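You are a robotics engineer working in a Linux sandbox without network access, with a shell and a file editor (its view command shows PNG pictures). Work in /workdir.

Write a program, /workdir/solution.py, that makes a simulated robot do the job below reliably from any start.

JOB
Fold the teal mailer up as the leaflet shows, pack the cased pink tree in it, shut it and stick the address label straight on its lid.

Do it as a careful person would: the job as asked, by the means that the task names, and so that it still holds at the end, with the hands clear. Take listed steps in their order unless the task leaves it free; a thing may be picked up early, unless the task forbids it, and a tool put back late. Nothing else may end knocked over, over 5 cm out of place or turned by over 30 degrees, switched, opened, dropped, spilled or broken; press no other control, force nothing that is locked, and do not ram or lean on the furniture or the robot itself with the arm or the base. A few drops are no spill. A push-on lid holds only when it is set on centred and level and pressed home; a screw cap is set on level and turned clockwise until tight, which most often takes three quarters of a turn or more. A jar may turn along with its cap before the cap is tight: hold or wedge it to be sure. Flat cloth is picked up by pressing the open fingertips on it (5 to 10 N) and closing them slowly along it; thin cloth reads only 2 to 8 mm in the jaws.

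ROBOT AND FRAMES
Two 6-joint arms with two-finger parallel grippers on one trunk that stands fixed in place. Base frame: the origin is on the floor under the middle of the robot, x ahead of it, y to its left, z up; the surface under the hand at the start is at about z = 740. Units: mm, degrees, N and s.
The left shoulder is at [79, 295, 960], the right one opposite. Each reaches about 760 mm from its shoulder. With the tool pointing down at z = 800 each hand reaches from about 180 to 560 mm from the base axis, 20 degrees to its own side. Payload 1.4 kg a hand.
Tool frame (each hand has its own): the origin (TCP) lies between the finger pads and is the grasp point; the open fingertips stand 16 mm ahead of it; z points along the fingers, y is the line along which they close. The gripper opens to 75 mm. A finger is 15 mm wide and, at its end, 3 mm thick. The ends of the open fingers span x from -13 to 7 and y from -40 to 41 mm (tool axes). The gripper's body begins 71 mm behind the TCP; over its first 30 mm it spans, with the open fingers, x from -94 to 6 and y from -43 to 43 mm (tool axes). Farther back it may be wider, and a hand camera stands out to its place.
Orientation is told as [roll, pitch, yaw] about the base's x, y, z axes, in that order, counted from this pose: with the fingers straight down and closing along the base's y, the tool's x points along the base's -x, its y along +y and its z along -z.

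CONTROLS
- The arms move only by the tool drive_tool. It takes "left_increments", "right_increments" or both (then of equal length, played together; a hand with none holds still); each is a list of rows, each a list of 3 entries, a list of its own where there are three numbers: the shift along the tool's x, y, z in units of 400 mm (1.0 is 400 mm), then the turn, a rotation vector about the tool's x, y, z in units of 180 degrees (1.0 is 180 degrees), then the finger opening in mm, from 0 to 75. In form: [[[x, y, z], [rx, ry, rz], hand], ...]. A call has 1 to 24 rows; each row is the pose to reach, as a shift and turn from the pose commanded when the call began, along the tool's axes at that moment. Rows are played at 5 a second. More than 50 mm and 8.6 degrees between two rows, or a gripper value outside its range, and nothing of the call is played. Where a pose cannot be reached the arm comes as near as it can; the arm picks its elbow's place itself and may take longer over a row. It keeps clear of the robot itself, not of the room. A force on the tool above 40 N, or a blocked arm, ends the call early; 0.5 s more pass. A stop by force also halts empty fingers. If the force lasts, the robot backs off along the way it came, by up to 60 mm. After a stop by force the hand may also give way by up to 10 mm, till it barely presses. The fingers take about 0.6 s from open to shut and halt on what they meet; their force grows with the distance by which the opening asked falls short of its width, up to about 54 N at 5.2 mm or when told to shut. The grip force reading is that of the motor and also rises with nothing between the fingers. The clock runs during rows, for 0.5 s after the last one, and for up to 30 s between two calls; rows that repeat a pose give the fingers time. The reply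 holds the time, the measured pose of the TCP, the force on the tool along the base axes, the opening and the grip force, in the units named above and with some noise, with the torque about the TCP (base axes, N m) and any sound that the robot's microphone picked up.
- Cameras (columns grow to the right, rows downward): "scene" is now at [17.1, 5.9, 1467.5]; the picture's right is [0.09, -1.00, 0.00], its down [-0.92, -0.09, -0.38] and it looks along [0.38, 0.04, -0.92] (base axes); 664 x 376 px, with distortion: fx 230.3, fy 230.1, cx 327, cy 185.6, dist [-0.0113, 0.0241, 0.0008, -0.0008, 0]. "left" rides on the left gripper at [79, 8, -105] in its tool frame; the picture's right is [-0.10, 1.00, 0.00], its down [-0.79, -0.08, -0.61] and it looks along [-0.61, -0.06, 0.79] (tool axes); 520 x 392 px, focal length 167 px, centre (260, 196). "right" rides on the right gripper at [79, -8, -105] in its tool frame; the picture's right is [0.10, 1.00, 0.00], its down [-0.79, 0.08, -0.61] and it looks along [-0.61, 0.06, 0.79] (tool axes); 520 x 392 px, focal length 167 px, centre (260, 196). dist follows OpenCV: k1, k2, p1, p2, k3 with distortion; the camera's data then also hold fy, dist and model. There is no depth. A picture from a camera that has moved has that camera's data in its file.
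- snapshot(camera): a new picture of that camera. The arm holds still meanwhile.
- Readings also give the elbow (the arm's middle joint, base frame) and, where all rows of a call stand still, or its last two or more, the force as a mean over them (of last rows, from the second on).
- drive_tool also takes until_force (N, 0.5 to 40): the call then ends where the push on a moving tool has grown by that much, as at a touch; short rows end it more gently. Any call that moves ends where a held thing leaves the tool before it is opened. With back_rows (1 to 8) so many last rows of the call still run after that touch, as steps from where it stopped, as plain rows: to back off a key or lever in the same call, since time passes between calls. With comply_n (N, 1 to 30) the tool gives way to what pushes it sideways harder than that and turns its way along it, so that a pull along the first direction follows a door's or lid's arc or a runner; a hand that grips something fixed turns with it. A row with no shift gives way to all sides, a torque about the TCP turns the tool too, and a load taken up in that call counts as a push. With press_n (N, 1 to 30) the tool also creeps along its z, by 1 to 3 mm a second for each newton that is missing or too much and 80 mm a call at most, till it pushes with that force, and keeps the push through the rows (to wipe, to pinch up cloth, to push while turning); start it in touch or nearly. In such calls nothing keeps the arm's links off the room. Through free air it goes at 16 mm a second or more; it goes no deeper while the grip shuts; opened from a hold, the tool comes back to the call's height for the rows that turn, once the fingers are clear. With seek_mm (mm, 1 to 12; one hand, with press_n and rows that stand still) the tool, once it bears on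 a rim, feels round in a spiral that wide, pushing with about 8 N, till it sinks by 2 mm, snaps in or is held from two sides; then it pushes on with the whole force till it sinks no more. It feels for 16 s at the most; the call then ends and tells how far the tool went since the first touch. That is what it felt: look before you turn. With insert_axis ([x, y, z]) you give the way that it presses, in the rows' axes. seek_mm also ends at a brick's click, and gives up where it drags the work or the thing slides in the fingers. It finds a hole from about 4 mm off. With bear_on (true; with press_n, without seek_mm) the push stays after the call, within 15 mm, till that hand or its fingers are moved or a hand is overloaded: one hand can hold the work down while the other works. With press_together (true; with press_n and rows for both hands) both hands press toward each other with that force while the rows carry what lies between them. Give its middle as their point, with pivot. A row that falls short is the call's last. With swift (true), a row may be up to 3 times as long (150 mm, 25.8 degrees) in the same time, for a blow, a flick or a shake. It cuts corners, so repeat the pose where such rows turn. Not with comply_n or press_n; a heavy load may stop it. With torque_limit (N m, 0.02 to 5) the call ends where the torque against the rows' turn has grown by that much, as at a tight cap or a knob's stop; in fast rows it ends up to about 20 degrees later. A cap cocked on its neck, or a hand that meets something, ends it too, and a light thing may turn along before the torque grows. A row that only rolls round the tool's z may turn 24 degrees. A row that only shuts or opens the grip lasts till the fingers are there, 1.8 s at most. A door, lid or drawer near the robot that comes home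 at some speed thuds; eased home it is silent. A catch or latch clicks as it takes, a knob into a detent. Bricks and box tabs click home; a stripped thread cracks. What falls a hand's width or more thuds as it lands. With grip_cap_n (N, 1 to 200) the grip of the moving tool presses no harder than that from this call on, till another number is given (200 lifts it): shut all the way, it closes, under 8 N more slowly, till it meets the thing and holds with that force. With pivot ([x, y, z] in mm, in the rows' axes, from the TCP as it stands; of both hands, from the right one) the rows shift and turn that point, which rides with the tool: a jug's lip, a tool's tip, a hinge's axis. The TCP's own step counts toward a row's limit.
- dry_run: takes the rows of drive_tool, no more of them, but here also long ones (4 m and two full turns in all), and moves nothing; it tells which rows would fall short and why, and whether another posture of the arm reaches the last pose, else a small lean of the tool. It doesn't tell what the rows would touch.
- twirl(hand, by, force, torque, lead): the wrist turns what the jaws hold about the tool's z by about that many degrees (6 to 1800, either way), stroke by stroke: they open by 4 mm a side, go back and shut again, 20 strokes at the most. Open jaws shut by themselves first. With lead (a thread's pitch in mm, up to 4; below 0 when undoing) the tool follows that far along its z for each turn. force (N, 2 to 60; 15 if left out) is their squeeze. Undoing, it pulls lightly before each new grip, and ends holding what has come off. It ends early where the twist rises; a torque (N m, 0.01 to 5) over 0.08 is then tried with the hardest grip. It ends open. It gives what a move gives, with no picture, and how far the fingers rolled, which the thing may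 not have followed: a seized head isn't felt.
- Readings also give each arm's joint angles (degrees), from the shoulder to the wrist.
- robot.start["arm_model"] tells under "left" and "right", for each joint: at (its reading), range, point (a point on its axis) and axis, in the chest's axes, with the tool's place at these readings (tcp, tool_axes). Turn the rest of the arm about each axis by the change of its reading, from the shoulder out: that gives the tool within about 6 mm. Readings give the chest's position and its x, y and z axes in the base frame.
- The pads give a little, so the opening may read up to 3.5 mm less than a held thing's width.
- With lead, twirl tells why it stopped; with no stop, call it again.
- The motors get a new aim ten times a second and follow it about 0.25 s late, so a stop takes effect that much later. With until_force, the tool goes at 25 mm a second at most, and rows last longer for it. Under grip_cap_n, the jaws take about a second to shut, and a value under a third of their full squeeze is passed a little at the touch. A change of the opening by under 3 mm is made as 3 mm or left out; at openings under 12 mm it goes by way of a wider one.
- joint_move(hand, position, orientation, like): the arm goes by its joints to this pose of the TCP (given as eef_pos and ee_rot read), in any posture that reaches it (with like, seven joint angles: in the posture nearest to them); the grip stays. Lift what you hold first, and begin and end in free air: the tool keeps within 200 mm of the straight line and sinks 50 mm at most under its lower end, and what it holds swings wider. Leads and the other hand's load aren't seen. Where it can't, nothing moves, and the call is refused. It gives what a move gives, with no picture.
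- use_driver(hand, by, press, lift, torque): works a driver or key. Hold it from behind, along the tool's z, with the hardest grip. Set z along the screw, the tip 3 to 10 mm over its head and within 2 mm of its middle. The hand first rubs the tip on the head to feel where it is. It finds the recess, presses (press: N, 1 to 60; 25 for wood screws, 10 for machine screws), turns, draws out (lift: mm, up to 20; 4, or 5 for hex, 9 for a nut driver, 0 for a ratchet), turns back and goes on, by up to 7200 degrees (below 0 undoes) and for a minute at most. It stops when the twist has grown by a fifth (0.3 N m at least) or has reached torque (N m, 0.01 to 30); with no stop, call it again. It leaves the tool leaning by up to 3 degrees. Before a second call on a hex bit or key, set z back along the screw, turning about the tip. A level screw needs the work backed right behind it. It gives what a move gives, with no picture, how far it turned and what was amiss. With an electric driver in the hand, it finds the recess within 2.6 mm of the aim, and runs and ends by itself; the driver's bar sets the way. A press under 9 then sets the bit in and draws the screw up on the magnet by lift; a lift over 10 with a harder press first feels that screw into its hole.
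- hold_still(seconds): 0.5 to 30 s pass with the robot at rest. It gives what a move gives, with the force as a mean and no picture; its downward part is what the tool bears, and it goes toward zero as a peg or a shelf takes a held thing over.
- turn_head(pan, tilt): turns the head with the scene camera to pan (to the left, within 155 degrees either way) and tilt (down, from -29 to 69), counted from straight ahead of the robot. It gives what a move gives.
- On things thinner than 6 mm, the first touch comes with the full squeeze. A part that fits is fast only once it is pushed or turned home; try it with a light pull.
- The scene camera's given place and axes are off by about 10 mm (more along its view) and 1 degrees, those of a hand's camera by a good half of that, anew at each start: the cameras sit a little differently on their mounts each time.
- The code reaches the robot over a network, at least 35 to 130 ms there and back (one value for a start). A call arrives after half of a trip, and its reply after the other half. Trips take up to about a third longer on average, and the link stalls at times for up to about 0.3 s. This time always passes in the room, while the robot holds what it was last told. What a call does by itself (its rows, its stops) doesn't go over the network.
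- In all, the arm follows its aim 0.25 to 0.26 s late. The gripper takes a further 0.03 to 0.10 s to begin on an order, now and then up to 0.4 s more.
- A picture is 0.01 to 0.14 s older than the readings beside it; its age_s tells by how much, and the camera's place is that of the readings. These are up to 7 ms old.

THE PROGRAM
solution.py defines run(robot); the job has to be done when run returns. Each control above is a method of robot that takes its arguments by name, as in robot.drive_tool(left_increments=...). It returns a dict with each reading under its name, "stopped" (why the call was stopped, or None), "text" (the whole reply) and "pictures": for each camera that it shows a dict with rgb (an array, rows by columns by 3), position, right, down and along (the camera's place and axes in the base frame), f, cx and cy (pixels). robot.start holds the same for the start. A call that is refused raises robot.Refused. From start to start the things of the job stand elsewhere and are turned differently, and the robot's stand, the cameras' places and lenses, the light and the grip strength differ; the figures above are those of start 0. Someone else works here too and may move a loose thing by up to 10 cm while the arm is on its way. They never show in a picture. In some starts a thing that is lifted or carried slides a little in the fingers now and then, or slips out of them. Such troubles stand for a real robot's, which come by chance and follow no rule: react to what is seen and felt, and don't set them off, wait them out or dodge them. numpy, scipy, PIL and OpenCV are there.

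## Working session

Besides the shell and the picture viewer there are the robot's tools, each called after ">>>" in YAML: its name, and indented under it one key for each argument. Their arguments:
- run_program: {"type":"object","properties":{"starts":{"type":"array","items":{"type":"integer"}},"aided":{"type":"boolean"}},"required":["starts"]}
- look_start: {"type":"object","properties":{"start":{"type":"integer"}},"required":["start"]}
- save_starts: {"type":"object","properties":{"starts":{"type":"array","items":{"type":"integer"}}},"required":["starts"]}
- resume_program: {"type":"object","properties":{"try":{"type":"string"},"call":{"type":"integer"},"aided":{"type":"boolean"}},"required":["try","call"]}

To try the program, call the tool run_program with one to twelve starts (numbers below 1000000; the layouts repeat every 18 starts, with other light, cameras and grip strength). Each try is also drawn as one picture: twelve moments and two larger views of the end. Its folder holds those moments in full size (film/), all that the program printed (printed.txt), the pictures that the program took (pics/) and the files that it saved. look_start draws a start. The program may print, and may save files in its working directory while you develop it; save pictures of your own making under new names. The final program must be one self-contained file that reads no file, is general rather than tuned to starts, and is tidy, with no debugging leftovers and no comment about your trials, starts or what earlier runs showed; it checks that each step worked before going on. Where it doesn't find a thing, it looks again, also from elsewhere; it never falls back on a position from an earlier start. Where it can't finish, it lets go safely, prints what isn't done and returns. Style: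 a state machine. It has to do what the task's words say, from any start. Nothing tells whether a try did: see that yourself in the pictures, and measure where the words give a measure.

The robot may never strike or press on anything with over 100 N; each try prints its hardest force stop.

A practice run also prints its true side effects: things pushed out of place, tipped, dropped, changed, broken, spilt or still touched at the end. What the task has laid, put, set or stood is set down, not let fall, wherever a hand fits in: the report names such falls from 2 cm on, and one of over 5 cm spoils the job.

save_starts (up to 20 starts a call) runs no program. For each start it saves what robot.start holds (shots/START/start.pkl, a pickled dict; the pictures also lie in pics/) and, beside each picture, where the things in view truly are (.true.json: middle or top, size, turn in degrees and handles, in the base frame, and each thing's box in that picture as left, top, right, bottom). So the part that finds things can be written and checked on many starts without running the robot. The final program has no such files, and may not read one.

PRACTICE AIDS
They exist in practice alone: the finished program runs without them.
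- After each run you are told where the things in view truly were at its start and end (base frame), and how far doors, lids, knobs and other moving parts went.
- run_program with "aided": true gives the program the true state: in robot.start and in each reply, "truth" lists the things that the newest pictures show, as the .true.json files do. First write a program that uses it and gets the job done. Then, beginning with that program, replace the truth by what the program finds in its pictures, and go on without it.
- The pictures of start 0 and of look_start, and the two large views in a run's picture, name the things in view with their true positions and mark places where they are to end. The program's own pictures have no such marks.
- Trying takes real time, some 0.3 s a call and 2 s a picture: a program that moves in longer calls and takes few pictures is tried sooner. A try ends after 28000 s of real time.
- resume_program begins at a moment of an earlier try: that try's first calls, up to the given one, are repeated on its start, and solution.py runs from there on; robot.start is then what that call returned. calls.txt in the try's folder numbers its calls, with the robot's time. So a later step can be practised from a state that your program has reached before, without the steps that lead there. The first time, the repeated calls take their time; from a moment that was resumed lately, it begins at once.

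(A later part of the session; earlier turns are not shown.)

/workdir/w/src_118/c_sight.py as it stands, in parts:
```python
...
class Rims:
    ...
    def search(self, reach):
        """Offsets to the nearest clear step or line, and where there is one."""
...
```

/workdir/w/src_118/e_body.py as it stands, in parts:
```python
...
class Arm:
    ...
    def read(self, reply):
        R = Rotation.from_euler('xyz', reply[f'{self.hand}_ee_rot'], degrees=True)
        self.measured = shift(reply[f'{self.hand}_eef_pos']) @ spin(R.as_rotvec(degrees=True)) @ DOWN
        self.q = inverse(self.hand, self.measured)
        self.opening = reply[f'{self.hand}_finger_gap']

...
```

>>> run_program:
  starts: [131,145,150,158]
  aided: true

```text
start 131: the program ran to its end; ended at 2459 s after 1348 calls; force stops 0; side effects: none; picture: runs/118_start131/film.png
truly, at the start (base frame, mm): teal mailer middle [355.0, 7.0, 741.0], turned -108.0 degrees; cased pink tree middle [573.0, 179.0, 760.0], turned -118.0 degrees; teal mailer inside top [359.0, 5.0, 743.0], turned -108.0 degrees; address label middle [573.0, -325.0, 815.0], turned -76.0 degrees; orange carnelian tree middle [321.0, 435.0, 772.0], turned -90.0 degrees; yellow citrine tree middle [356.0, 375.0, 772.0], turned -90.0 degrees; purple amethyst tree middle [401.0, 435.0, 772.0], turned -90.0 degrees; stepped side middle [433.0, 501.0, 850.0], turned -90.0 degrees; blue sodalite tree middle [436.0, 375.0, 772.0], turned -90.0 degrees; stepped side middle [433.0, 549.0, 850.0], turned -90.0 degrees; slotted block middle [434.0, 525.0, 750.0], turned -90.0 degrees; green aventurine tree middle [486.0, 435.0, 772.0], turned -90.0 degrees; red garnet tree middle [521.0, 375.0, 772.0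], turned -90.0 degrees; walnut stand base middle [433.0, 700.0, 749.0], turned -90.0 degrees; new roller middle [481.0, -800.0, 766.0], turned -90.0 degrees; teal mailer left inner wall middle [411.0, 180.0, 741.0], turned to 0.0 degrees (shut 90.0, open 0.0)
truly, at the end (base frame, mm): address label middle [420.0, -65.0, 799.0], turned -40.0 degrees; orange carnelian tree middle [321.0, 435.0, 772.0], turned -90.0 degrees; yellow citrine tree middle [356.0, 375.0, 772.0], turned -90.0 degrees; purple amethyst tree middle [401.0, 435.0, 772.0], turned -90.0 degrees; stepped side middle [433.0, 501.0, 850.0], turned -90.0 degrees; blue sodalite tree middle [436.0, 375.0, 772.0], turned -90.0 degrees; stepped side middle [433.0, 549.0, 850.0], turned -90.0 degrees; green aventurine tree middle [486.0, 435.0, 772.0], turned -90.0 degrees; slotted block middle [434.0, 525.0, 750.0], turned -90.0 degrees; red garnet tree middle [521.0, 375.0, 772.0], turned -90.0 degrees; label feeder middle [612.0, -315.0, 777.0], turned -76.0 degrees; teal mailer front wall middle [366.0, -106.0, 770.0], turned to 89.7 degrees (shut 90.0, open 0.0); teal mailer right wall top middle [469.0, -116.0, 800.0], turned to 81.0 degrees (shut 90.0, open 0.0); walnut stand base middle [433.0, 700.0, 749.0], turned -90.0 degrees; teal mailer tuck flap middle [369.0, -103.0, 769.0], turned to 84.9 degrees (shut 90.0, open 0.0); teal mailer right outer wall middle [472.0, -118.0, 771.0], turned to 89.6 degrees (shut 90.0, open 0.0)
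truly, parts that move: teal mailer left inner wall turns from 90 (shut) to 0 (open) degrees: 0 at the start, 0 to 114.4 on the way, 100.7 at the end; teal mailer left wall top turns from 90 (shut) to 0 (open) degrees: 0 at the start, 0 to 91 on the way, 78.4 at the end; teal mailer left outer wall turns from 90 (shut) to 0 (open) degrees: -0 at the start, -0.1 to 90.4 on the way, 89.6 at the end; teal mailer left front ear turns from 90 (shut) to 0 (open) degrees: -0 at the start, -2 to 131 on the way, 89.5 at the end; teal mailer left back ear turns from 90 (shut) to 0 (open) degrees: 0 at the start, -0.6 to 133.8 on the way, 89.5 at the end; teal mailer right back ear turns from 90 (shut) to 0 (open) degrees: 0 at the start, 0 to 135.3 on the way, 89.5 at the end; teal mailer right inner wall turns from 90 (shut) to 0 (open) degrees: 0 at the start, -0.6 to 110.4 on the way, 98.2 at the end; teal mailer right lid wing turns from 90 (shut) to 0 (open) degrees: 0 at the start, 0 to 150.6 on the way, 89 at the end
 use ll 14 [[0, -40, -42], [0, -40, 0]] hold front 26 5 at [ 409. -138.  -30.] 0s
821-890 [14] close the left side: False | front ?/88 Rbear ?/78 | box 406 -136 -29 est 403 -133 -29 284s 472M
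  spot [500. -40. -20.] 4s
  advance 905 6 True [500. -40. -20.] 36s
  use ll 10 [[0, -40, -42], [0, -40, 0]] hold front 26 6 at [502. -42. -20.] 50s
  !! 950 heard: click, click
890-962 [14] close the left side: True | Lbear ?/89 Linner ?/100 | box 500 -41 -21 est 497 -40 -20 227s 472M
  spot [400. 100.  10.] 5s
  advance 978 7 True [400. 100.  10.] 36s
  use rr 2 [[0, -28, 58], [0, -28, -2]] hold front 26 1 at [402.  98.   9.] 46s
962-1026 [16] crease the top of the right side: True | Louter 90/90 Ltop 78/80 Rfear ?/83 Router ?/27 Rtop ?/67 Rinner ?/1 | box 410 95 10 est 406 98 10 217s 472M
  use rr 6 [[0, -40, 42], [0, -40, 0]] hold front 26 3 at [406.  98.  10.] 0s
  !! 1064 heard: click, click
1026-1077 [17] close the right side: True | Rfear ?/89 Rbear ?/90 Router ?/89 Rtop ?/80 Rinner ?/100 | box 409 91 9 est 406 94 10 191s 472M
  spot [340. -60.  20.] 7s
  advance 1094 7 True [340. -60.  20.] 40s
  use ll 2 [[-90, -30, 0], [-90, -30, 0]] at [343. -61.  20.] 53s
  case to [343. -61. 110.] [347.0, -60.0, 763.0]
1077-1124 [19] pack the tree: True | Router 90/89 Rtop 81/80 | box 346 -64 20 est 343 -61 20 96s 472M
  use rr 0 [[60, -30, 10], [60, -30, 10]] hold lid 34 5 at [343. -61.  20.] 2s
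1124-1162 [20] bend the tuck flap: True | tuck ?/64 | box 343 -65 19 est 341 -62 19 107s 472M
  use ll 3 [[30, 30, -50], [30, -10, -60]] hold tuck 30 7 at [341. -62.  19.] 1s
1162-1202 [21] bend the left wing: True | Lwing ?/89 Rfear 90/89 | box 342 -63 19 est 340 -61 19 92s 472M
  use rr 0 [[-75, 50, 40], [-90, 40, 40]] hold tuck 30 3 at [340. -61.  19.] 1s
1202-1241 [22] bend the right wing: True | Rwing 87/89 | box 345 -65 19 est 343 -63 20 99s 472M
  spot [400. -60.  50.] 5s
  advance 1255 4 True [400. -60.  50.] 33s
1241-1259 [23] line the mailer up: True | front 90/90 | box 403 -63 50 est 400 -60 50 44s 472M
  use ll 12 [[-90, -28, -24], [-90, -28, 2]] at [400. -60.  50.] 0s
1259-1288 [24] shut the lid: True | lid ?/91 tuck 85/89 | box 405 -60 50 est 403 -59 50 64s 472M
1288-1302 [25] take the label: True | lid 94/91 Rinner 98/100 | est 403 -59 50 23s 472M
1302-1322 [26] lay the label on the lid: True | back ?/90 | box 404 -61 50 est 403 -58 50 63s 472M
1322-1348 [27] press the label down: True |  | est 402 -58 50 37s 472M
The mailer is folded, packed, shut and labelled.

start 145: the program ran to its end; ended at 2384 s after 1373 calls; force stops 0; side effects: none; picture: runs/118_start145/film.png
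truly, at the start (base frame, mm): teal mailer middle [480.0, 21.0, 741.0], turned -140.0 degrees; cased pink tree middle [381.0, 323.0, 760.0], turned 133.0 degrees; teal mailer inside top [483.0, 18.0, 743.0], turned -140.0 degrees; address label middle [351.0, -277.0, 815.0], turned -95.0 degrees; teal mailer front wall middle [424.0, 88.0, 741.0], turned to 0.0 degrees (shut 90.0, open 0.0); teal mailer left front ear middle [509.0, 159.0, 741.0], turned to -0.0 degrees (shut 90.0, open 0.0); teal mailer right front ear middle [339.0, 16.0, 741.0], turned to -0.0 degrees (shut 90.0, open 0.0); yellow citrine tree middle [356.0, 425.0, 772.0], turned -90.0 degrees; label feeder middle [391.0, -281.0, 777.0], turned -95.0 degrees; teal mailer left outer wall middle [570.0, 96.0, 741.0], turned to -0.0 degrees (shut 90.0, open 0.0); blue sodalite tree middle [436.0, 425.0, 772.0], turned -90.0 degrees; teal mailer right outer wall middle [390.0, -55.0, 741.0], turned to -0.0 degrees (shut 90.0, open 0.0); teal mailer left wall top middle [595.0, 117.0, 741.0], turned to 0.0 degrees (shut 90.0, open 0.0); teal mailer right wall top middle [365.0, -76.0, 741.0], turned to 0.0 degrees (shut 90.0, open 0.0); teal mailer left inner wall middle [619.0, 138.0, 741.0], turned to 0.0 degrees (shut 90.0, open 0.0); red garnet tree middle [521.0, 425.0, 772.0], turned -90.0 degrees
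truly, at the end (base frame, mm): teal mailer middle [533.0, 3.0, 741.0], turned -89.0 degrees; cased pink tree middle [655.0, 379.0, 760.0], turned 179.0 degrees; teal mailer inside top [537.0, 3.0, 743.0], turned -89.0 degrees; address label middle [351.0, -277.0, 815.0], turned -95.0 degrees; yellow citrine tree middle [356.0, 425.0, 772.0], turned -90.0 degrees; orange carnelian tree middle [321.0, 485.0, 772.0], turned -90.0 degrees; purple amethyst tree middle [401.0, 485.0, 772.0], turned -90.0 degrees; blue sodalite tree middle [436.0, 425.0, 772.0], turned -90.0 degrees; stepped side middle [433.0, 551.0, 850.0], turned -90.0 degrees; label feeder middle [391.0, -281.0, 777.0], turned -95.0 degrees; green aventurine tree middle [486.0, 485.0, 772.0], turned -90.0 degrees; stepped side middle [433.0, 599.0, 850.0], turned -90.0 degrees; red garnet tree middle [521.0, 425.0, 772.0], turned -90.0 degrees; slotted block middle [433.0, 575.0, 750.0], turned -90.0 degrees; teal mailer right inner wall middle [535.0, -151.0, 776.0], turned to 22.6 degrees (shut 90.0, open 0.0); teal mailer right front ear middle [488.0, -106.0, 769.0], turned to 29.3 degrees (shut 90.0, open 0.0)
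truly, parts that move: teal mailer front wall turns from 90 (shut) to 0 (open) degrees: 0 at the start, 0 to 135.8 on the way, 89.8 at the end; teal mailer left front ear turns from 90 (shut) to 0 (open) degrees: -0 at the start, -1.8 to 131.7 on the way, 89.5 at the end; teal mailer right front ear turns from 90 (shut) to 0 (open) degrees: -0 at the start, -1.8 to 132.7 on the way, 29.3 at the end; teal mailer left outer wall turns from 90 (shut) to 0 (open) degrees: -0 at the start, -1 to 90.4 on the way, 89.6 at the end; teal mailer right outer wall turns from 90 (shut) to 0 (open) degrees: -0 at the start, -0.2 to 8.1 on the way, 0.6 at the end; teal mailer left wall top turns from 90 (shut) to 0 (open) degrees: 0 at the start, -0.2 to 100.3 on the way, 80.5 at the end; teal mailer right wall top turns from 90 (shut) to 0 (open) degrees: 0 at the start, -1.2 to 101.5 on the way, 58.9 at the end; teal mailer left inner wall turns from 90 (shut) to 0 (open) degrees: 0 at the start, -0.2 to 119.1 on the way, 98.7 at the end
] 35s
  use rr 3 [[0, -20, 42], [0, -20, 0]] hold front 26 4 at [358. 196.  10.] 45s
963-1008 [17] close the right side: TROUBLE |  | box 358 190 10 TILT 2 est 352 197 10 99s 464M
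close the right side: the right hand is caught
  spot [440.  80.  10.] 6s
  advance 1035 6 True [440.  80.  10.] 36s
  use rr 4 [[0, -40, 42], [0, -40, 0]] hold front 26 4 at [435.  80.  10.] 47s
1019-1065 [17] close the right side: TROUBLE |  | box 437 76 11 TILT 3 est 434 82 11 107s 464M
close the right side: the right hand is caught
  spot [380. 240.  10.] 7s
  advance 1090 6 True [380. 240.  10.] 33s
  use rr 4 [[0, -40, 42], [0, -40, 0]] hold front 26 2 at [374. 235.   9.] 47s
1076-1116 [17] close the right side: TROUBLE | Rinner 22/25 | box 381 232 9 TILT 3 est 372 237 9 109s 464M
close the right side: the right hand is caught
  spot [380. 160. -10.] 6s
  advance 1142 4 True [380. 160. -10.] 35s
  use rr 2 [[0, -20, 42], [0, -20, 0]] hold front 26 1 at [381. 158. -10.] 45s
1127-1169 [17] close the right side: TROUBLE | Rinner 22/29 | box 387 157 -10 est 379 162 -10 104s 464M
close the right side: the right hand is caught
  spot [440. 160.   0.] 6s
  advance 1196 3 True [440. 160.   0.] 31s
  use rr 5 [[0, -40, 42], [0, -40, 0]] hold front 26 0 at [442. 163.  -1.] 45s
1180-1222 [17] close the right side: TROUBLE | Rfear 27/35 | box 449 160 0 est 441 165 -1 100s 464M
close the right side: the right hand is caught
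  spot [520.  60.  30.] 7s
  advance 1245 6 True [520.  60.  30.] 31s
  use rr 5 [[0, -40, 42], [0, -40, 0]] hold front 26 12 at [533.  63.  31.] 43s
1233-1272 [17] close the right side: TROUBLE |  | box 539 61 30 TILT 3 est 531 67 31 106s 464M
close the right side: the right hand is caught
  use rr 5 [[0, -40, 42], [0, -40, 0]] hold front 26 12 at [534.  63.  31.] 0s
1283-1309 [17] close the right side: TROUBLE | Rtop 79/53 Rinner 30/28 | box 541 66 32 est 532 66 31 72s 464M
close the right side: the right hand is caught
  spot [520.   0.   0.] 7s
  advance 1335 5 True [520.   0.   0.] 38s
  use rr 6 [[0, -30, 42], [0, -30, 0]] hold front 26 4 at [524.   3.  -0.] 51s
1317-1362 [17] close the right side: TROUBLE | Router 3/-1 Rtop 86/53 Rinner 22/33 | box 533 5 2 TILT 4 est 524 4 -0 110s 464M
close the right side: the right hand is caught
Not done: close the right side; press the right side home; pack the tree; bend the tuck flap; bend the left wing; bend the right wing; line the mailer up; shut the lid; take the label; lay the label on the lid; press the label down

start 150: the program ran to its end; ended at 3344 s after 1916 calls; force stops 1, the hardest at 40 N; side effects: none; picture: runs/118_start150/film.png
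truly, at the start (base frame, mm): teal mailer middle [447.0, -77.0, 741.0], turned -94.0 degrees; cased pink tree middle [443.0, 235.0, 760.0], turned 163.0 degrees; teal mailer inside top [451.0, -77.0, 743.0], turned -94.0 degrees; address label middle [593.0, -402.0, 815.0], turned -106.0 degrees; teal mailer left front ear middle [369.0, 40.0, 741.0], turned to -0.0 degrees (shut 90.0, open 0.0); teal mailer left wall top middle [458.0, 73.0, 741.0], turned to 0.0 degrees (shut 90.0, open 0.0); teal mailer left outer wall middle [456.0, 40.0, 741.0], turned to -0.0 degrees (shut 90.0, open 0.0); teal mailer left inner wall middle [461.0, 104.0, 741.0], turned to 0.0 degrees (shut 90.0, open 0.0); teal mailer front wall middle [360.0, -70.0, 741.0], turned to 0.0 degrees (shut 90.0, open 0.0); teal mailer left back ear middle [542.0, 27.0, 741.0], turned to 0.0 degrees (shut 90.0, open 0.0); yellow citrine tree middle [456.0, 325.0, 772.0], turned -90.0 degrees; teal mailer right front ear middle [352.0, -181.0, 741.0], turned to -0.0 degrees (shut 90.0, open 0.0); teal mailer back wall middle [535.0, -83.0, 741.0], turned to -0.0 degrees (shut 90.0, open 0.0); teal mailer right outer wall middle [438.0, -194.0, 741.0], turned to -0.0 degrees (shut 90.0, open 0.0); orange carnelian tree middle [421.0, 385.0, 772.0], turned -90.0 degrees; blue sodalite tree middle [536.0, 325.0, 772.0], turned -90.0 degrees
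truly, at the end (base frame, mm): teal mailer middle [518.0, 13.0, 741.0], turned -98.0 degrees; cased pink tree middle [579.0, 228.0, 760.0], turned 136.0 degrees; teal mailer inside top [522.0, 13.0, 743.0], turned -98.0 degrees; address label middle [593.0, -402.0, 815.0], turned -106.0 degrees; orange carnelian tree middle [421.0, 385.0, 772.0], turned -90.0 degrees; yellow citrine tree middle [455.0, 326.0, 772.0], turned -91.0 degrees; purple amethyst tree middle [501.0, 385.0, 772.0], turned -90.0 degrees; stepped side middle [533.0, 451.0, 850.0], turned -90.0 degrees; stepped side middle [533.0, 499.0, 850.0], turned -90.0 degrees; blue sodalite tree middle [536.0, 325.0, 772.0], turned -90.0 degrees; slotted block middle [534.0, 475.0, 750.0], turned -90.0 degrees; green aventurine tree middle [586.0, 385.0, 772.0], turned -90.0 degrees; label feeder middle [631.0, -412.0, 777.0], turned -106.0 degrees; teal mailer right inner wall middle [492.0, -164.0, 754.0], turned to 23.7 degrees (shut 90.0, open 0.0); red garnet tree middle [621.0, 325.0, 772.0], turned -90.0 degrees; walnut stand base middle [533.0, 650.0, 749.0], turned -90.0 degrees
truly, parts that move: teal mailer left front ear turns from 90 (shut) to 0 (open) degrees: -0 at the start, -2.9 to 132.6 on the way, 77 at the end; teal mailer left wall top turns from 90 (shut) to 0 (open) degrees: 0 at the start, 0 to 94 on the way, 40.7 at the end; teal mailer left outer wall turns from 90 (shut) to 0 (open) degrees: -0 at the start, -0.6 to 94.4 on the way, 90 at the end; teal mailer left inner wall turns from 90 (shut) to 0 (open) degrees: 0 at the start, -0.1 to 123.1 on the way, 71.8 at the end; teal mailer front wall turns from 90 (shut) to 0 (open) degrees: 0 at the start, 0 to 136.7 on the way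, 77.7 at the end; teal mailer left back ear turns from 90 (shut) to 0 (open) degrees: 0 at the start, 0 to 137 on the way, 80 at the end; teal mailer right front ear turns from 90 (shut) to 0 (open) degrees: -0 at the start, -2.9 to 141.1 on the way, 71.1 at the end; teal mailer back wall turns from 90 (shut) to 0 (open) degrees: -0 at the start, -0 to 92.3 on the way, 67.5 at the end
 1542 5 True [440. -40.   0.] 35s
  use ll 7 [[0, -30, -42], [0, -30, 0]] hold left back ear 26 4 at [439. -40.  -0.] 46s
   fit 1571 left 0.41 169
1526-1583 [14] close the left side: TROUBLE | front ?/80 back ?/90 tuck ?/6 Lfear 86/18 Lbear 89/77 Louter 84/68 Ltop 14/80 Linner 92/158 Lwing -3/-9 Rfear 75/89 | box 458 -55 -4 est 439 -42 -0 137s 468M
close the left side: the side is jammed
  use ll 14 [[-90, -4, 10], [-90, -4, 10]] at [455. -81.  -3.] 0s
1594-1612 [15] press the left side home: False | front ?/66 back ?/72 lid ?/-7 tuck ?/-0 Lfear ?/73 Lbear ?/87 Louter ?/51 Linner ?/19 Lwing ?/-1 Rfear 75/74 Rbear ?/77 | box 454 -76 -1 est 452 -81 -3 36s 468M
  use ll 18 [[0, -40, -42], [0, -40, 0]] hold left back ear 26 2 at [452. -81.  -3.] 0s
1612-1645 [14] close the left side: TROUBLE | front 66/65 back ?/88 lid ?/-3 Lfear 91/78 Louter 90/62 Linner 103/22 Lwing ?/-9 Rbear 80/72 Rinner 24/24 | box 453 -81 2 est 450 -85 -1 74s 468M
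close the left side: the side is jammed
  spot [460.  60.   0.] 3s
  advance 1674 6 True [460.  60.   0.] 49s
  use ll 5 [[0, -30, -42], [0, -30, 0]] hold left back ear 26 5 at [459.  59.   0.] 61s
  STOP 1711 stopped in row 3 (left hand): the held thing left the tool; the commanded pose is now the measured one
1656-1752 [14] close the left side: False | front ?/80 back ?/69 Lfear 79/77 Louter 50/47 Ltop 40/80 Linner 72/35 Lwing ?/-3 | box 452 86 1 est 452 80 -1 285s 468M
  use ll 15 [[0, -30, -42], [0, -30, 0]] hold left back ear 26 6 at [452.  80.  -1.] 0s
   fit 1814 left 0.60 276
1752-1822 [14] close the left side: False | Louter 50/54 | box 445 102 -1 est 446 98 -2 215s 468M
  spot [520.   0. -10.] 3s
  advance 1835 5 True [520.   0. -10.] 30s
  use ll 17 [[0, -30, -42], [0, -30, 0]] hold left back ear 26 6 at [521.  -1. -10.] 43s
  STOP 1874 stopped in row 3 (left hand): the held thing left the tool; the commanded pose is now the measured one
  STOP 1879 stopped in row 3 (left hand): the held thing left the tool; the commanded pose is now the measured one
1822-1916 [14] close the left side: False | lid ?/-6 Lfear ?/81 Lbear ?/91 Louter ?/48 Linner ?/32 Rinner 24/28 Rwing ?/2 | box 518 13 -8 est 517 6 -9 273s 468M
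Not done: close the left side; press the left side home; crease the top of the right side; close the right side; press the right side home; pack the tree; bend the tuck flap; bend the left wing; bend the right wing; line the mailer up; shut the lid; take the label; lay the label on the lid; press the label down

start 158: the program ran to its end; ended at 1817 s after 1060 calls; force stops 0; side effects: none; picture: runs/118_start158/film.png
truly, at the start (base frame, mm): teal mailer middle [479.0, -22.0, 741.0], turned 97.0 degrees; cased pink tree middle [442.0, 285.0, 760.0], turned -33.0 degrees; teal mailer inside top [475.0, -22.0, 743.0], turned 97.0 degrees; address label middle [602.0, -275.0, 815.0], turned -126.0 degrees; orange carnelian tree middle [371.0, 435.0, 772.0], turned -90.0 degrees; yellow citrine tree middle [406.0, 375.0, 772.0], turned -90.0 degrees; purple amethyst tree middle [451.0, 435.0, 772.0], turned -90.0 degrees; stepped side middle [483.0, 501.0, 850.0], turned -90.0 degrees; stepped side middle [483.0, 549.0, 850.0], turned -90.0 degrees; blue sodalite tree middle [486.0, 375.0, 772.0], turned -90.0 degrees; slotted block middle [484.0, 525.0, 750.0], turned -90.0 degrees; green aventurine tree middle [536.0, 435.0, 772.0], turned -90.0 degrees; red garnet tree middle [571.0, 375.0, 772.0], turned -90.0 degrees; teal mailer left lid wing middle [317.0, -142.0, 741.0], turned to 0.0 degrees (shut 90.0, open 0.0); walnut stand base middle [483.0, 700.0, 749.0], turned -90.0 degrees; teal mailer left back ear middle [407.0, -143.0, 741.0], turned to 0.0 degrees (shut 90.0, open 0.0)
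truly, at the end (base frame, mm): address label middle [403.0, 35.0, 799.0], turned -60.0 degrees; orange carnelian tree middle [371.0, 435.0, 772.0], turned -90.0 degrees; yellow citrine tree middle [406.0, 375.0, 772.0], turned -90.0 degrees; purple amethyst tree middle [451.0, 435.0, 772.0], turned -90.0 degrees; stepped side middle [483.0, 501.0, 850.0], turned -90.0 degrees; blue sodalite tree middle [486.0, 375.0, 772.0], turned -90.0 degrees; stepped side middle [483.0, 549.0, 850.0], turned -90.0 degrees; green aventurine tree middle [536.0, 435.0, 772.0], turned -90.0 degrees; slotted block middle [484.0, 525.0, 750.0], turned -90.0 degrees; red garnet tree middle [571.0, 375.0, 772.0], turned -90.0 degrees; teal mailer left wall top middle [346.0, 122.0, 800.0], turned to 80.3 degrees (shut 90.0, open 0.0); teal mailer left outer wall middle [345.0, 125.0, 771.0], turned to 89.6 degrees (shut 90.0, open 0.0); teal mailer left lid wing middle [353.0, 117.0, 776.0], turned to 89.0 degrees (shut 90.0, open 0.0); teal mailer left inner wall middle [348.0, 119.0, 772.0], turned to 98.9 degrees (shut 90.0, open 0.0); label feeder middle [635.0, -298.0, 777.0], turned -126.0 degrees; walnut stand base middle [483.0, 700.0, 749.0], turned -90.0 degrees
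truly, parts that move: teal mailer left lid wing turns from 90 (shut) to 0 (open) degrees: 0 at the start, -2.7 to 148.2 on the way, 89 at the end; teal mailer left back ear turns from 90 (shut) to 0 (open) degrees: 0 at the start, -0.6 to 130.9 on the way, 89.5 at the end; teal mailer right inner wall turns from 90 (shut) to 0 (open) degrees: 0 at the start, 0 to 116.6 on the way, 99.5 at the end; teal mailer right wall top turns from 90 (shut) to 0 (open) degrees: 0 at the start, 0 to 94.3 on the way, 79.7 at the end; teal mailer right outer wall turns from 90 (shut) to 0 (open) degrees: -0 at the start, -0.1 to 90.6 on the way, 89.6 at the end; teal mailer right back ear turns from 90 (shut) to 0 (open) degrees: 0 at the start, 0 to 134.8 on the way, 89.5 at the end; teal mailer right front ear turns from 90 (shut) to 0 (open) degrees: -0 at the start, -1.1 to 137.6 on the way, 89.5 at the end; teal mailer left inner wall turns from 90 (shut) to 0 (open) degrees: 0 at the start, 0 to 117.2 on the way, 98.9 at the end
 Rwing 5/5 | box 427 -39 14 est 420 -47 13 231s 470M
  use rl 19 [[90, -4, -10], [90, -4, -10]] at [420. -47.  13.] 0s
  !! 673 heard: click, click
665-678 [15] press the left side home: True | front ?/89 back ?/86 Lfear ?/90 Louter ?/90 | box 427 -39 14 est 420 -47 13 24s 470M
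  use rr 2 [[0, -28, 58], [0, -28, -2]] hold front 26 4 at [420. -47.  13.] 0s
678-719 [16] crease the top of the right side: True | Rfear 82/84 Router ?/24 Rtop 54/52 Rinner 13/19 | box 423 -42 14 est 416 -49 13 166s 470M
  use rr 11 [[0, -30, 42], [0, -30, 0]] hold front 26 3 at [416. -49.  13.] 0s
  !! 760 heard: click, click
719-772 [17] close the right side: True | Rfear 90/89 Rbear ?/89 Router 90/90 Rtop 80/80 Rinner ?/100 | box 421 -45 12 est 413 -51 11 170s 470M
772-774 [19] pack the tree: TROUBLE |  | box 421 -45 12 est 413 -51 11 4s 470M
pack the tree: there is no place where the hands can do it
  case to [455. 280.  15.] [460.0, 290.0, 760.0]
  spot [340.  40.  20.] 7s
  advance 817 5 True [340.  40.  20.] 37s
  use ll 2 [[-90, -10, 0], [-90, -10, 0]] at [344.  43.  20.] 50s
  case to [344.  43. 110.] [349.0, 40.0, 763.0]
777-844 [19] pack the tree: True | Ltop 80/80 | box 349 50 21 est 344 43 20 117s 470M
  use ll 3 [[-75, -40, -40], [-75, -40, -30]] hold lid 34 4 at [344.  43.  20.] 2s
   fit 857 left 0.20 10
844-881 [20] bend the tuck flap: True | tuck 66/67 Lbear 90/90 | box 345 49 21 est 340 43 21 93s 470M
  use ll 2 [[60, 50, -30], [60, 20, -50]] hold tuck 30 7 at [340.  43.  21.] 1s
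881-918 [21] bend the left wing: True | Lwing 85/89 | box 347 49 21 est 342 41 21 85s 470M
  use rr 0 [[-60, 40, 50], [-75, 30, 50]] hold tuck 30 6 at [342.  41.  21.] 1s
   fit 931 right 0.60 114
918-955 [22] bend the right wing: True | Rwing ?/89 | box 345 49 21 est 339 43 21 83s 470M
  spot [380.  40.  30.] 4s
   fit 958 left 0.58 85
  advance 970 3 True [380.  40.  30.] 28s
955-974 [23] line the mailer up: True |  | box 389 45 31 est 382 40 30 40s 470M
  use ll 2 [[-90, -28, -26], [-90, -28, 2]] at [382.  40.  30.] 0s
974-1003 [24] shut the lid: True | back ?/90 lid ?/91 tuck ?/89 Louter 90/89 Linner 99/100 Lwing 89/89 | box 390 48 30 est 384 40 30 58s 470M
1003-1014 [25] take the label: True | lid 95/91 tuck 84/89 Rinner 100/100 | est 384 40 30 23s 470M
1014-1035 [26] lay the label on the lid: True |  | box 389 48 30 est 385 43 30 57s 470M
1035-1060 [27] press the label down: True | Lfear 90/90 | box 389 48 30 est 384 42 29 32s 470M
The mailer is folded, packed, shut and labelled.
```

```bash
cd /workdir; for s in 131 145 150 158; do echo == $s; grep -n "\[1[3-8]\]" runs/118_start$s/printed.txt | cut -c1-230 | head -14; done; cat > dev/t90.py <<'E'
import glob,re,sys,numpy as np
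P=lambda l:np.array([float(v) for v in re.search(r'\[(.*?)\]',l).group(1).split()])
E=lambda l:np.array([float(v) for v in re.search(r'err \[(.*?)\]',l).group(1).split()])
for f in sorted(glob.glob(f'/workdir/runs/{sys.argv[1]}/log.txt')):
    L=open(f).read().split('\n')
    for i,l in enumerate(L):
        if 'roll_top<fold' in l and 'gap 0>' in l and 'gap 9>' in L[i-1]:
            s='L' if P(l)[1]>0 else 'R'; sg=1 if s=='L' else -1; t=None
            for m in L[i:i+60]:
                if 'LOOK' in m:
                    a=re.search(s+r'top (-?\d+)/',m); b=re.search(s+r'inner (-?\d+)/',m)
                    if a: t=(int(a.group(1)),int(b.group(1)) if b else None); break
                if 'reach<close' in m: break
            print(f.split('/')[3],l.split()[0],s,'y',*[f'{sg*P(m)[1]:.1f}' for m in L[i-4:i+2] if 'gap 9>' in m or 'gap 0>' in m],'z',P(l)[2],'->',t)
E
python3 dev/t90.py '118*'
```

```text
== 131
53:706-751 [13] crease the top of the left side: True | front ?/82 Louter ?/25 Ltop ?/52 Linner ?/17 | box 421 -142 -32 est 418 -139 -31 162s 472M
58:751-821 [14] close the left side: False | back ?/87 Lfear ?/87 Lbear ?/86 Louter ?/90 Ltop ?/80 Linner ?/44 Rfear ?/74 Rbear ?/93 | box 412 -141 -30 est 409 -138 -30 248s 472M
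60:821-890 [14] close the left side: False | front ?/88 Rbear ?/78 | box 406 -136 -29 est 403 -133 -29 284s 472M
65:890-962 [14] close the left side: True | Lbear ?/89 Linner ?/100 | box 500 -41 -21 est 497 -40 -20 227s 472M
69:962-1026 [16] crease the top of the right side: True | Louter 90/90 Ltop 78/80 Rfear ?/83 Router ?/27 Rtop ?/67 Rinner ?/1 | box 410 95 10 est 406 98 10 217s 472M
72:1026-1077 [17] close the right side: True | Rfear ?/89 Rbear ?/90 Router ?/89 Rtop ?/80 Rinner ?/100 | box 409 91 9 est 406 94 10 191s 472M
== 145
36:500-546 [13] crease the top of the left side: True | front ?/81 Lbear ?/75 Louter ?/24 Ltop ?/26 Linner 14/47 | box 455 34 -21 est 447 36 -20 165s 464M
40:546-588 [14] close the left side: TROUBLE | back ?/90 Lbear 88/78 Louter 42/57 Ltop 74/26 Linner 24/47 Rfear 75/77 Rbear 88/78 | box 435 19 -10 est 447 36 -20 113s 464M
48:599-695 [14] close the left side: True | front ?/67 Lfear 90/93 Lbear ?/83 Louter 90/91 Ltop 78/45 Linner 101/107 Rbear ?/38 Rinner ?/19 | box 418 186 -1 est 410 190 -1 312s 464M
51:695-708 [15] press the left side home: True | front ?/89 back ?/86 lid ?/-4 Lfear 90/90 Lbear ?/90 Ltop 80/80 Linner 99/100 Rfear ?/62 | box 418 186 -1 est 411 189 -2 27s 464M
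56:708-770 [16] crease the top of the right side: True | Rbear ?/44 Rtop ?/52 Rinner ?/33 | box 464 166 29 est 458 172 29 220s 464M
58:770-795 [17] close the right side: TROUBLE | front 90/89 Rfear 63/73 Rbear 46/55 Rtop 59/52 Rinner 24/10 | box 458 164 30 est 452 167 30 66s 464M
61:803-873 [17] close the right side: False | Rfear ?/27 Rbear ?/46 Rinner ?/34 | box 446 155 27 est 439 159 27 234s 464M
65:873-917 [17] close the right side: TROUBLE | back 84/85 Rfear 27/30 Rtop 87/52 Rinner 20/30 | box 395 76 10 TILT 3 est 389 83 10 103s 464M
68:928-952 [17] close the right side: TROUBLE |  | box 380 76 9 TILT 2 est 373 83 9 57s 464M
73:963-1008 [17] close the right side: TROUBLE |  | box 358 190 10 TILT 2 est 352 197 10 99s 464M
78:1019-1065 [17] close the right side: TROUBLE |  | box 437 76 11 TILT 3 est 434 82 11 107s 464M
83:1076-1116 [17] close the right side: TROUBLE | Rinner 22/25 | box 381 232 9 TILT 3 est 372 237 9 109s 464M
88:1127-1169 [17] close the right side: TROUBLE | Rinner 22/29 | box 387 157 -10 est 379 162 -10 104s 464M
93:1180-1222 [17] close the right side: TROUBLE | Rfear 27/35 | box 449 160 0 est 441 165 -1 100s 464M
== 150
38:470-513 [13] crease the top of the left side: True | front ?/82 Louter ?/25 Ltop ?/52 Linner ?/21 Rbear 77/81 | box 379 -37 -9 est 376 -41 -10 175s 468M
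45:513-575 [14] close the left side: TROUBLE | front 82/84 back ?/90 tuck ?/3 Lfear 90/106 Lbear 90/77 Louter 90/51 Ltop 65/52 Linner 106/14 Rfear 80/95 Rbear 79/102 Rinner 24/14 | box 466 -114 -7 TILT 2 est 462 -127 -9 167s 468M
48:587-656 [14] close the left side: False | back ?/75 lid ?/-7 Lfear ?/76 Linner ?/63 Lwing ?/-5 Rfear 80/80 Rbear ?/77 Rinner 24/27 | box 498 -98 -6 est 494 -106 -8 221s 468M
52:656-741 [14] close the left side: True | lid ?/-3 tuck ?/-0 Lfear ?/104 Lbear ?/102 Ltop 48/52 Linner ?/109 | box 501 36 -9 est 501 29 -11 270s 468M
54:741-756 [15] press the left side home: False | front ?/79 back ?/71 tuck ?/-4 Lfear ?/98 Lbear ?/108 Ltop 44/52 Linner ?/61 | box 500 33 -9 est 499 26 -10 32s 468M
56:756-826 [14] close the left side: True | tuck ?/-0 Lfear ?/104 Lbear ?/38 Ltop 49/52 Linner 64/106 Lwing ?/-1 | box 493 42 -7 est 493 35 -8 220s 468M
58:826-844 [15] press the left side home: False | Lfear 78/90 Lbear ?/79 Ltop 44/52 Linner 68/60 Lwing ?/-4 | box 492 40 -7 est 492 33 -8 29s 468M
62:844-917 [14] close the left side: False | Lfear 79/93 Ltop 48/52 Linner 64/63 Lwing ?/-1 | box 481 61 -4 est 481 54 -6 227s 468M
67:917-1009 [14] close the left side: False | front ?/84 back ?/89 Lbear ?/88 Louter ?/87 Ltop ?/66 Linner ?/71 Rfear 75/78 | box 482 -83 -8 est 479 -91 -9 265s 468M
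69:1009-1077 [14] close the left side: False | front ?/91 back ?/85 Linner ?/68 | box 478 -78 -7 est 475 -85 -8 260s 468M
73:1077-1162 [14] close the left side: False | front ?/82 back ?/71 Lbear 80/88 Louter 51/50 Linner 63/47 Rbear ?/74 Rinner ?/22 | box 409 107 32 est 409 101 30 285s 468M
77:1162-1230 [14] close the left side: False | back ?/87 Lfear ?/106 Lbear 90/113 Louter 90/87 Ltop 71/73 Linner 108/52 | box 401 114 33 est 402 108 32 224s 468M
81:1230-1321 [14] close the left side: True | back ?/67 Lbear 79/84 Louter 50/49 Ltop 47/80 Linner 63/110 | box 437 187 23 est 439 182 22 300s 468M
83:1321-1336 [15] press the left side home: False | front ?/79 back ?/71 Lfear 78/76 Lbear 81/93 Ltop 43/80 Linner 69/28 Rwing ?/-3 | box 437 186 23 est 439 180 22 32s 468M
== 158
41:558-594 [13] crease the top of the left side: True | front ?/80 Louter ?/22 Ltop ?/67 Linner ?/11 | box 430 -37 11 est 422 -45 10 149s 470M
45:594-665 [14] close the left side: True | back ?/93 lid ?/-3 Lfear ?/96 Lbear ?/91 Louter ?/95 Ltop ?/80 Linner ?/100 Rfear 75/76 Rwing 5/5 | box 427 -39 14 est 420 -47 13 231s 470M
48:665-678 [15] press the left side home: True | front ?/89 back ?/86 Lfear ?/90 Louter ?/90 | box 427 -39 14 est 420 -47 13 24s 470M
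50:678-719 [16] crease the top of the right side: True | Rfear 82/84 Router ?/24 Rtop 54/52 Rinner 13/19 | box 423 -42 14 est 416 -49 13 166s 470M
53:719-772 [17] close the right side: True | Rfear 90/89 Rbear ?/89 Router 90/90 Rtop 80/80 Rinner ?/100 | box 421 -45 12 est 413 -51 11 170s 470M
118_start131 731 L y 149.2 149.2 147.3 148.5 144.3 z 6.9 -> (53, 14)
118_start131 1005 R y 146.1 145.7 142.4 z 10.3 -> (60, 7)
118_start145 526 L y 153.3 151.5 149.3 148.4 151.1 143.2 z 9.9 -> (57, 14)
118_start145 749 R y 152.2 149.7 149.4 151.5 143.6 z 8.5 -> (59, 23)
118_start150 493 L y 148.5 148.9 144.9 z 5.7 -> (54, 15)
118_start158 576 L y 147.0 147.5 142.6 z 5.5 -> (59, 18)
118_start158 701 R y 150.8 149.3 150.1 143.6 z 10.1 -> (54, 13)
```

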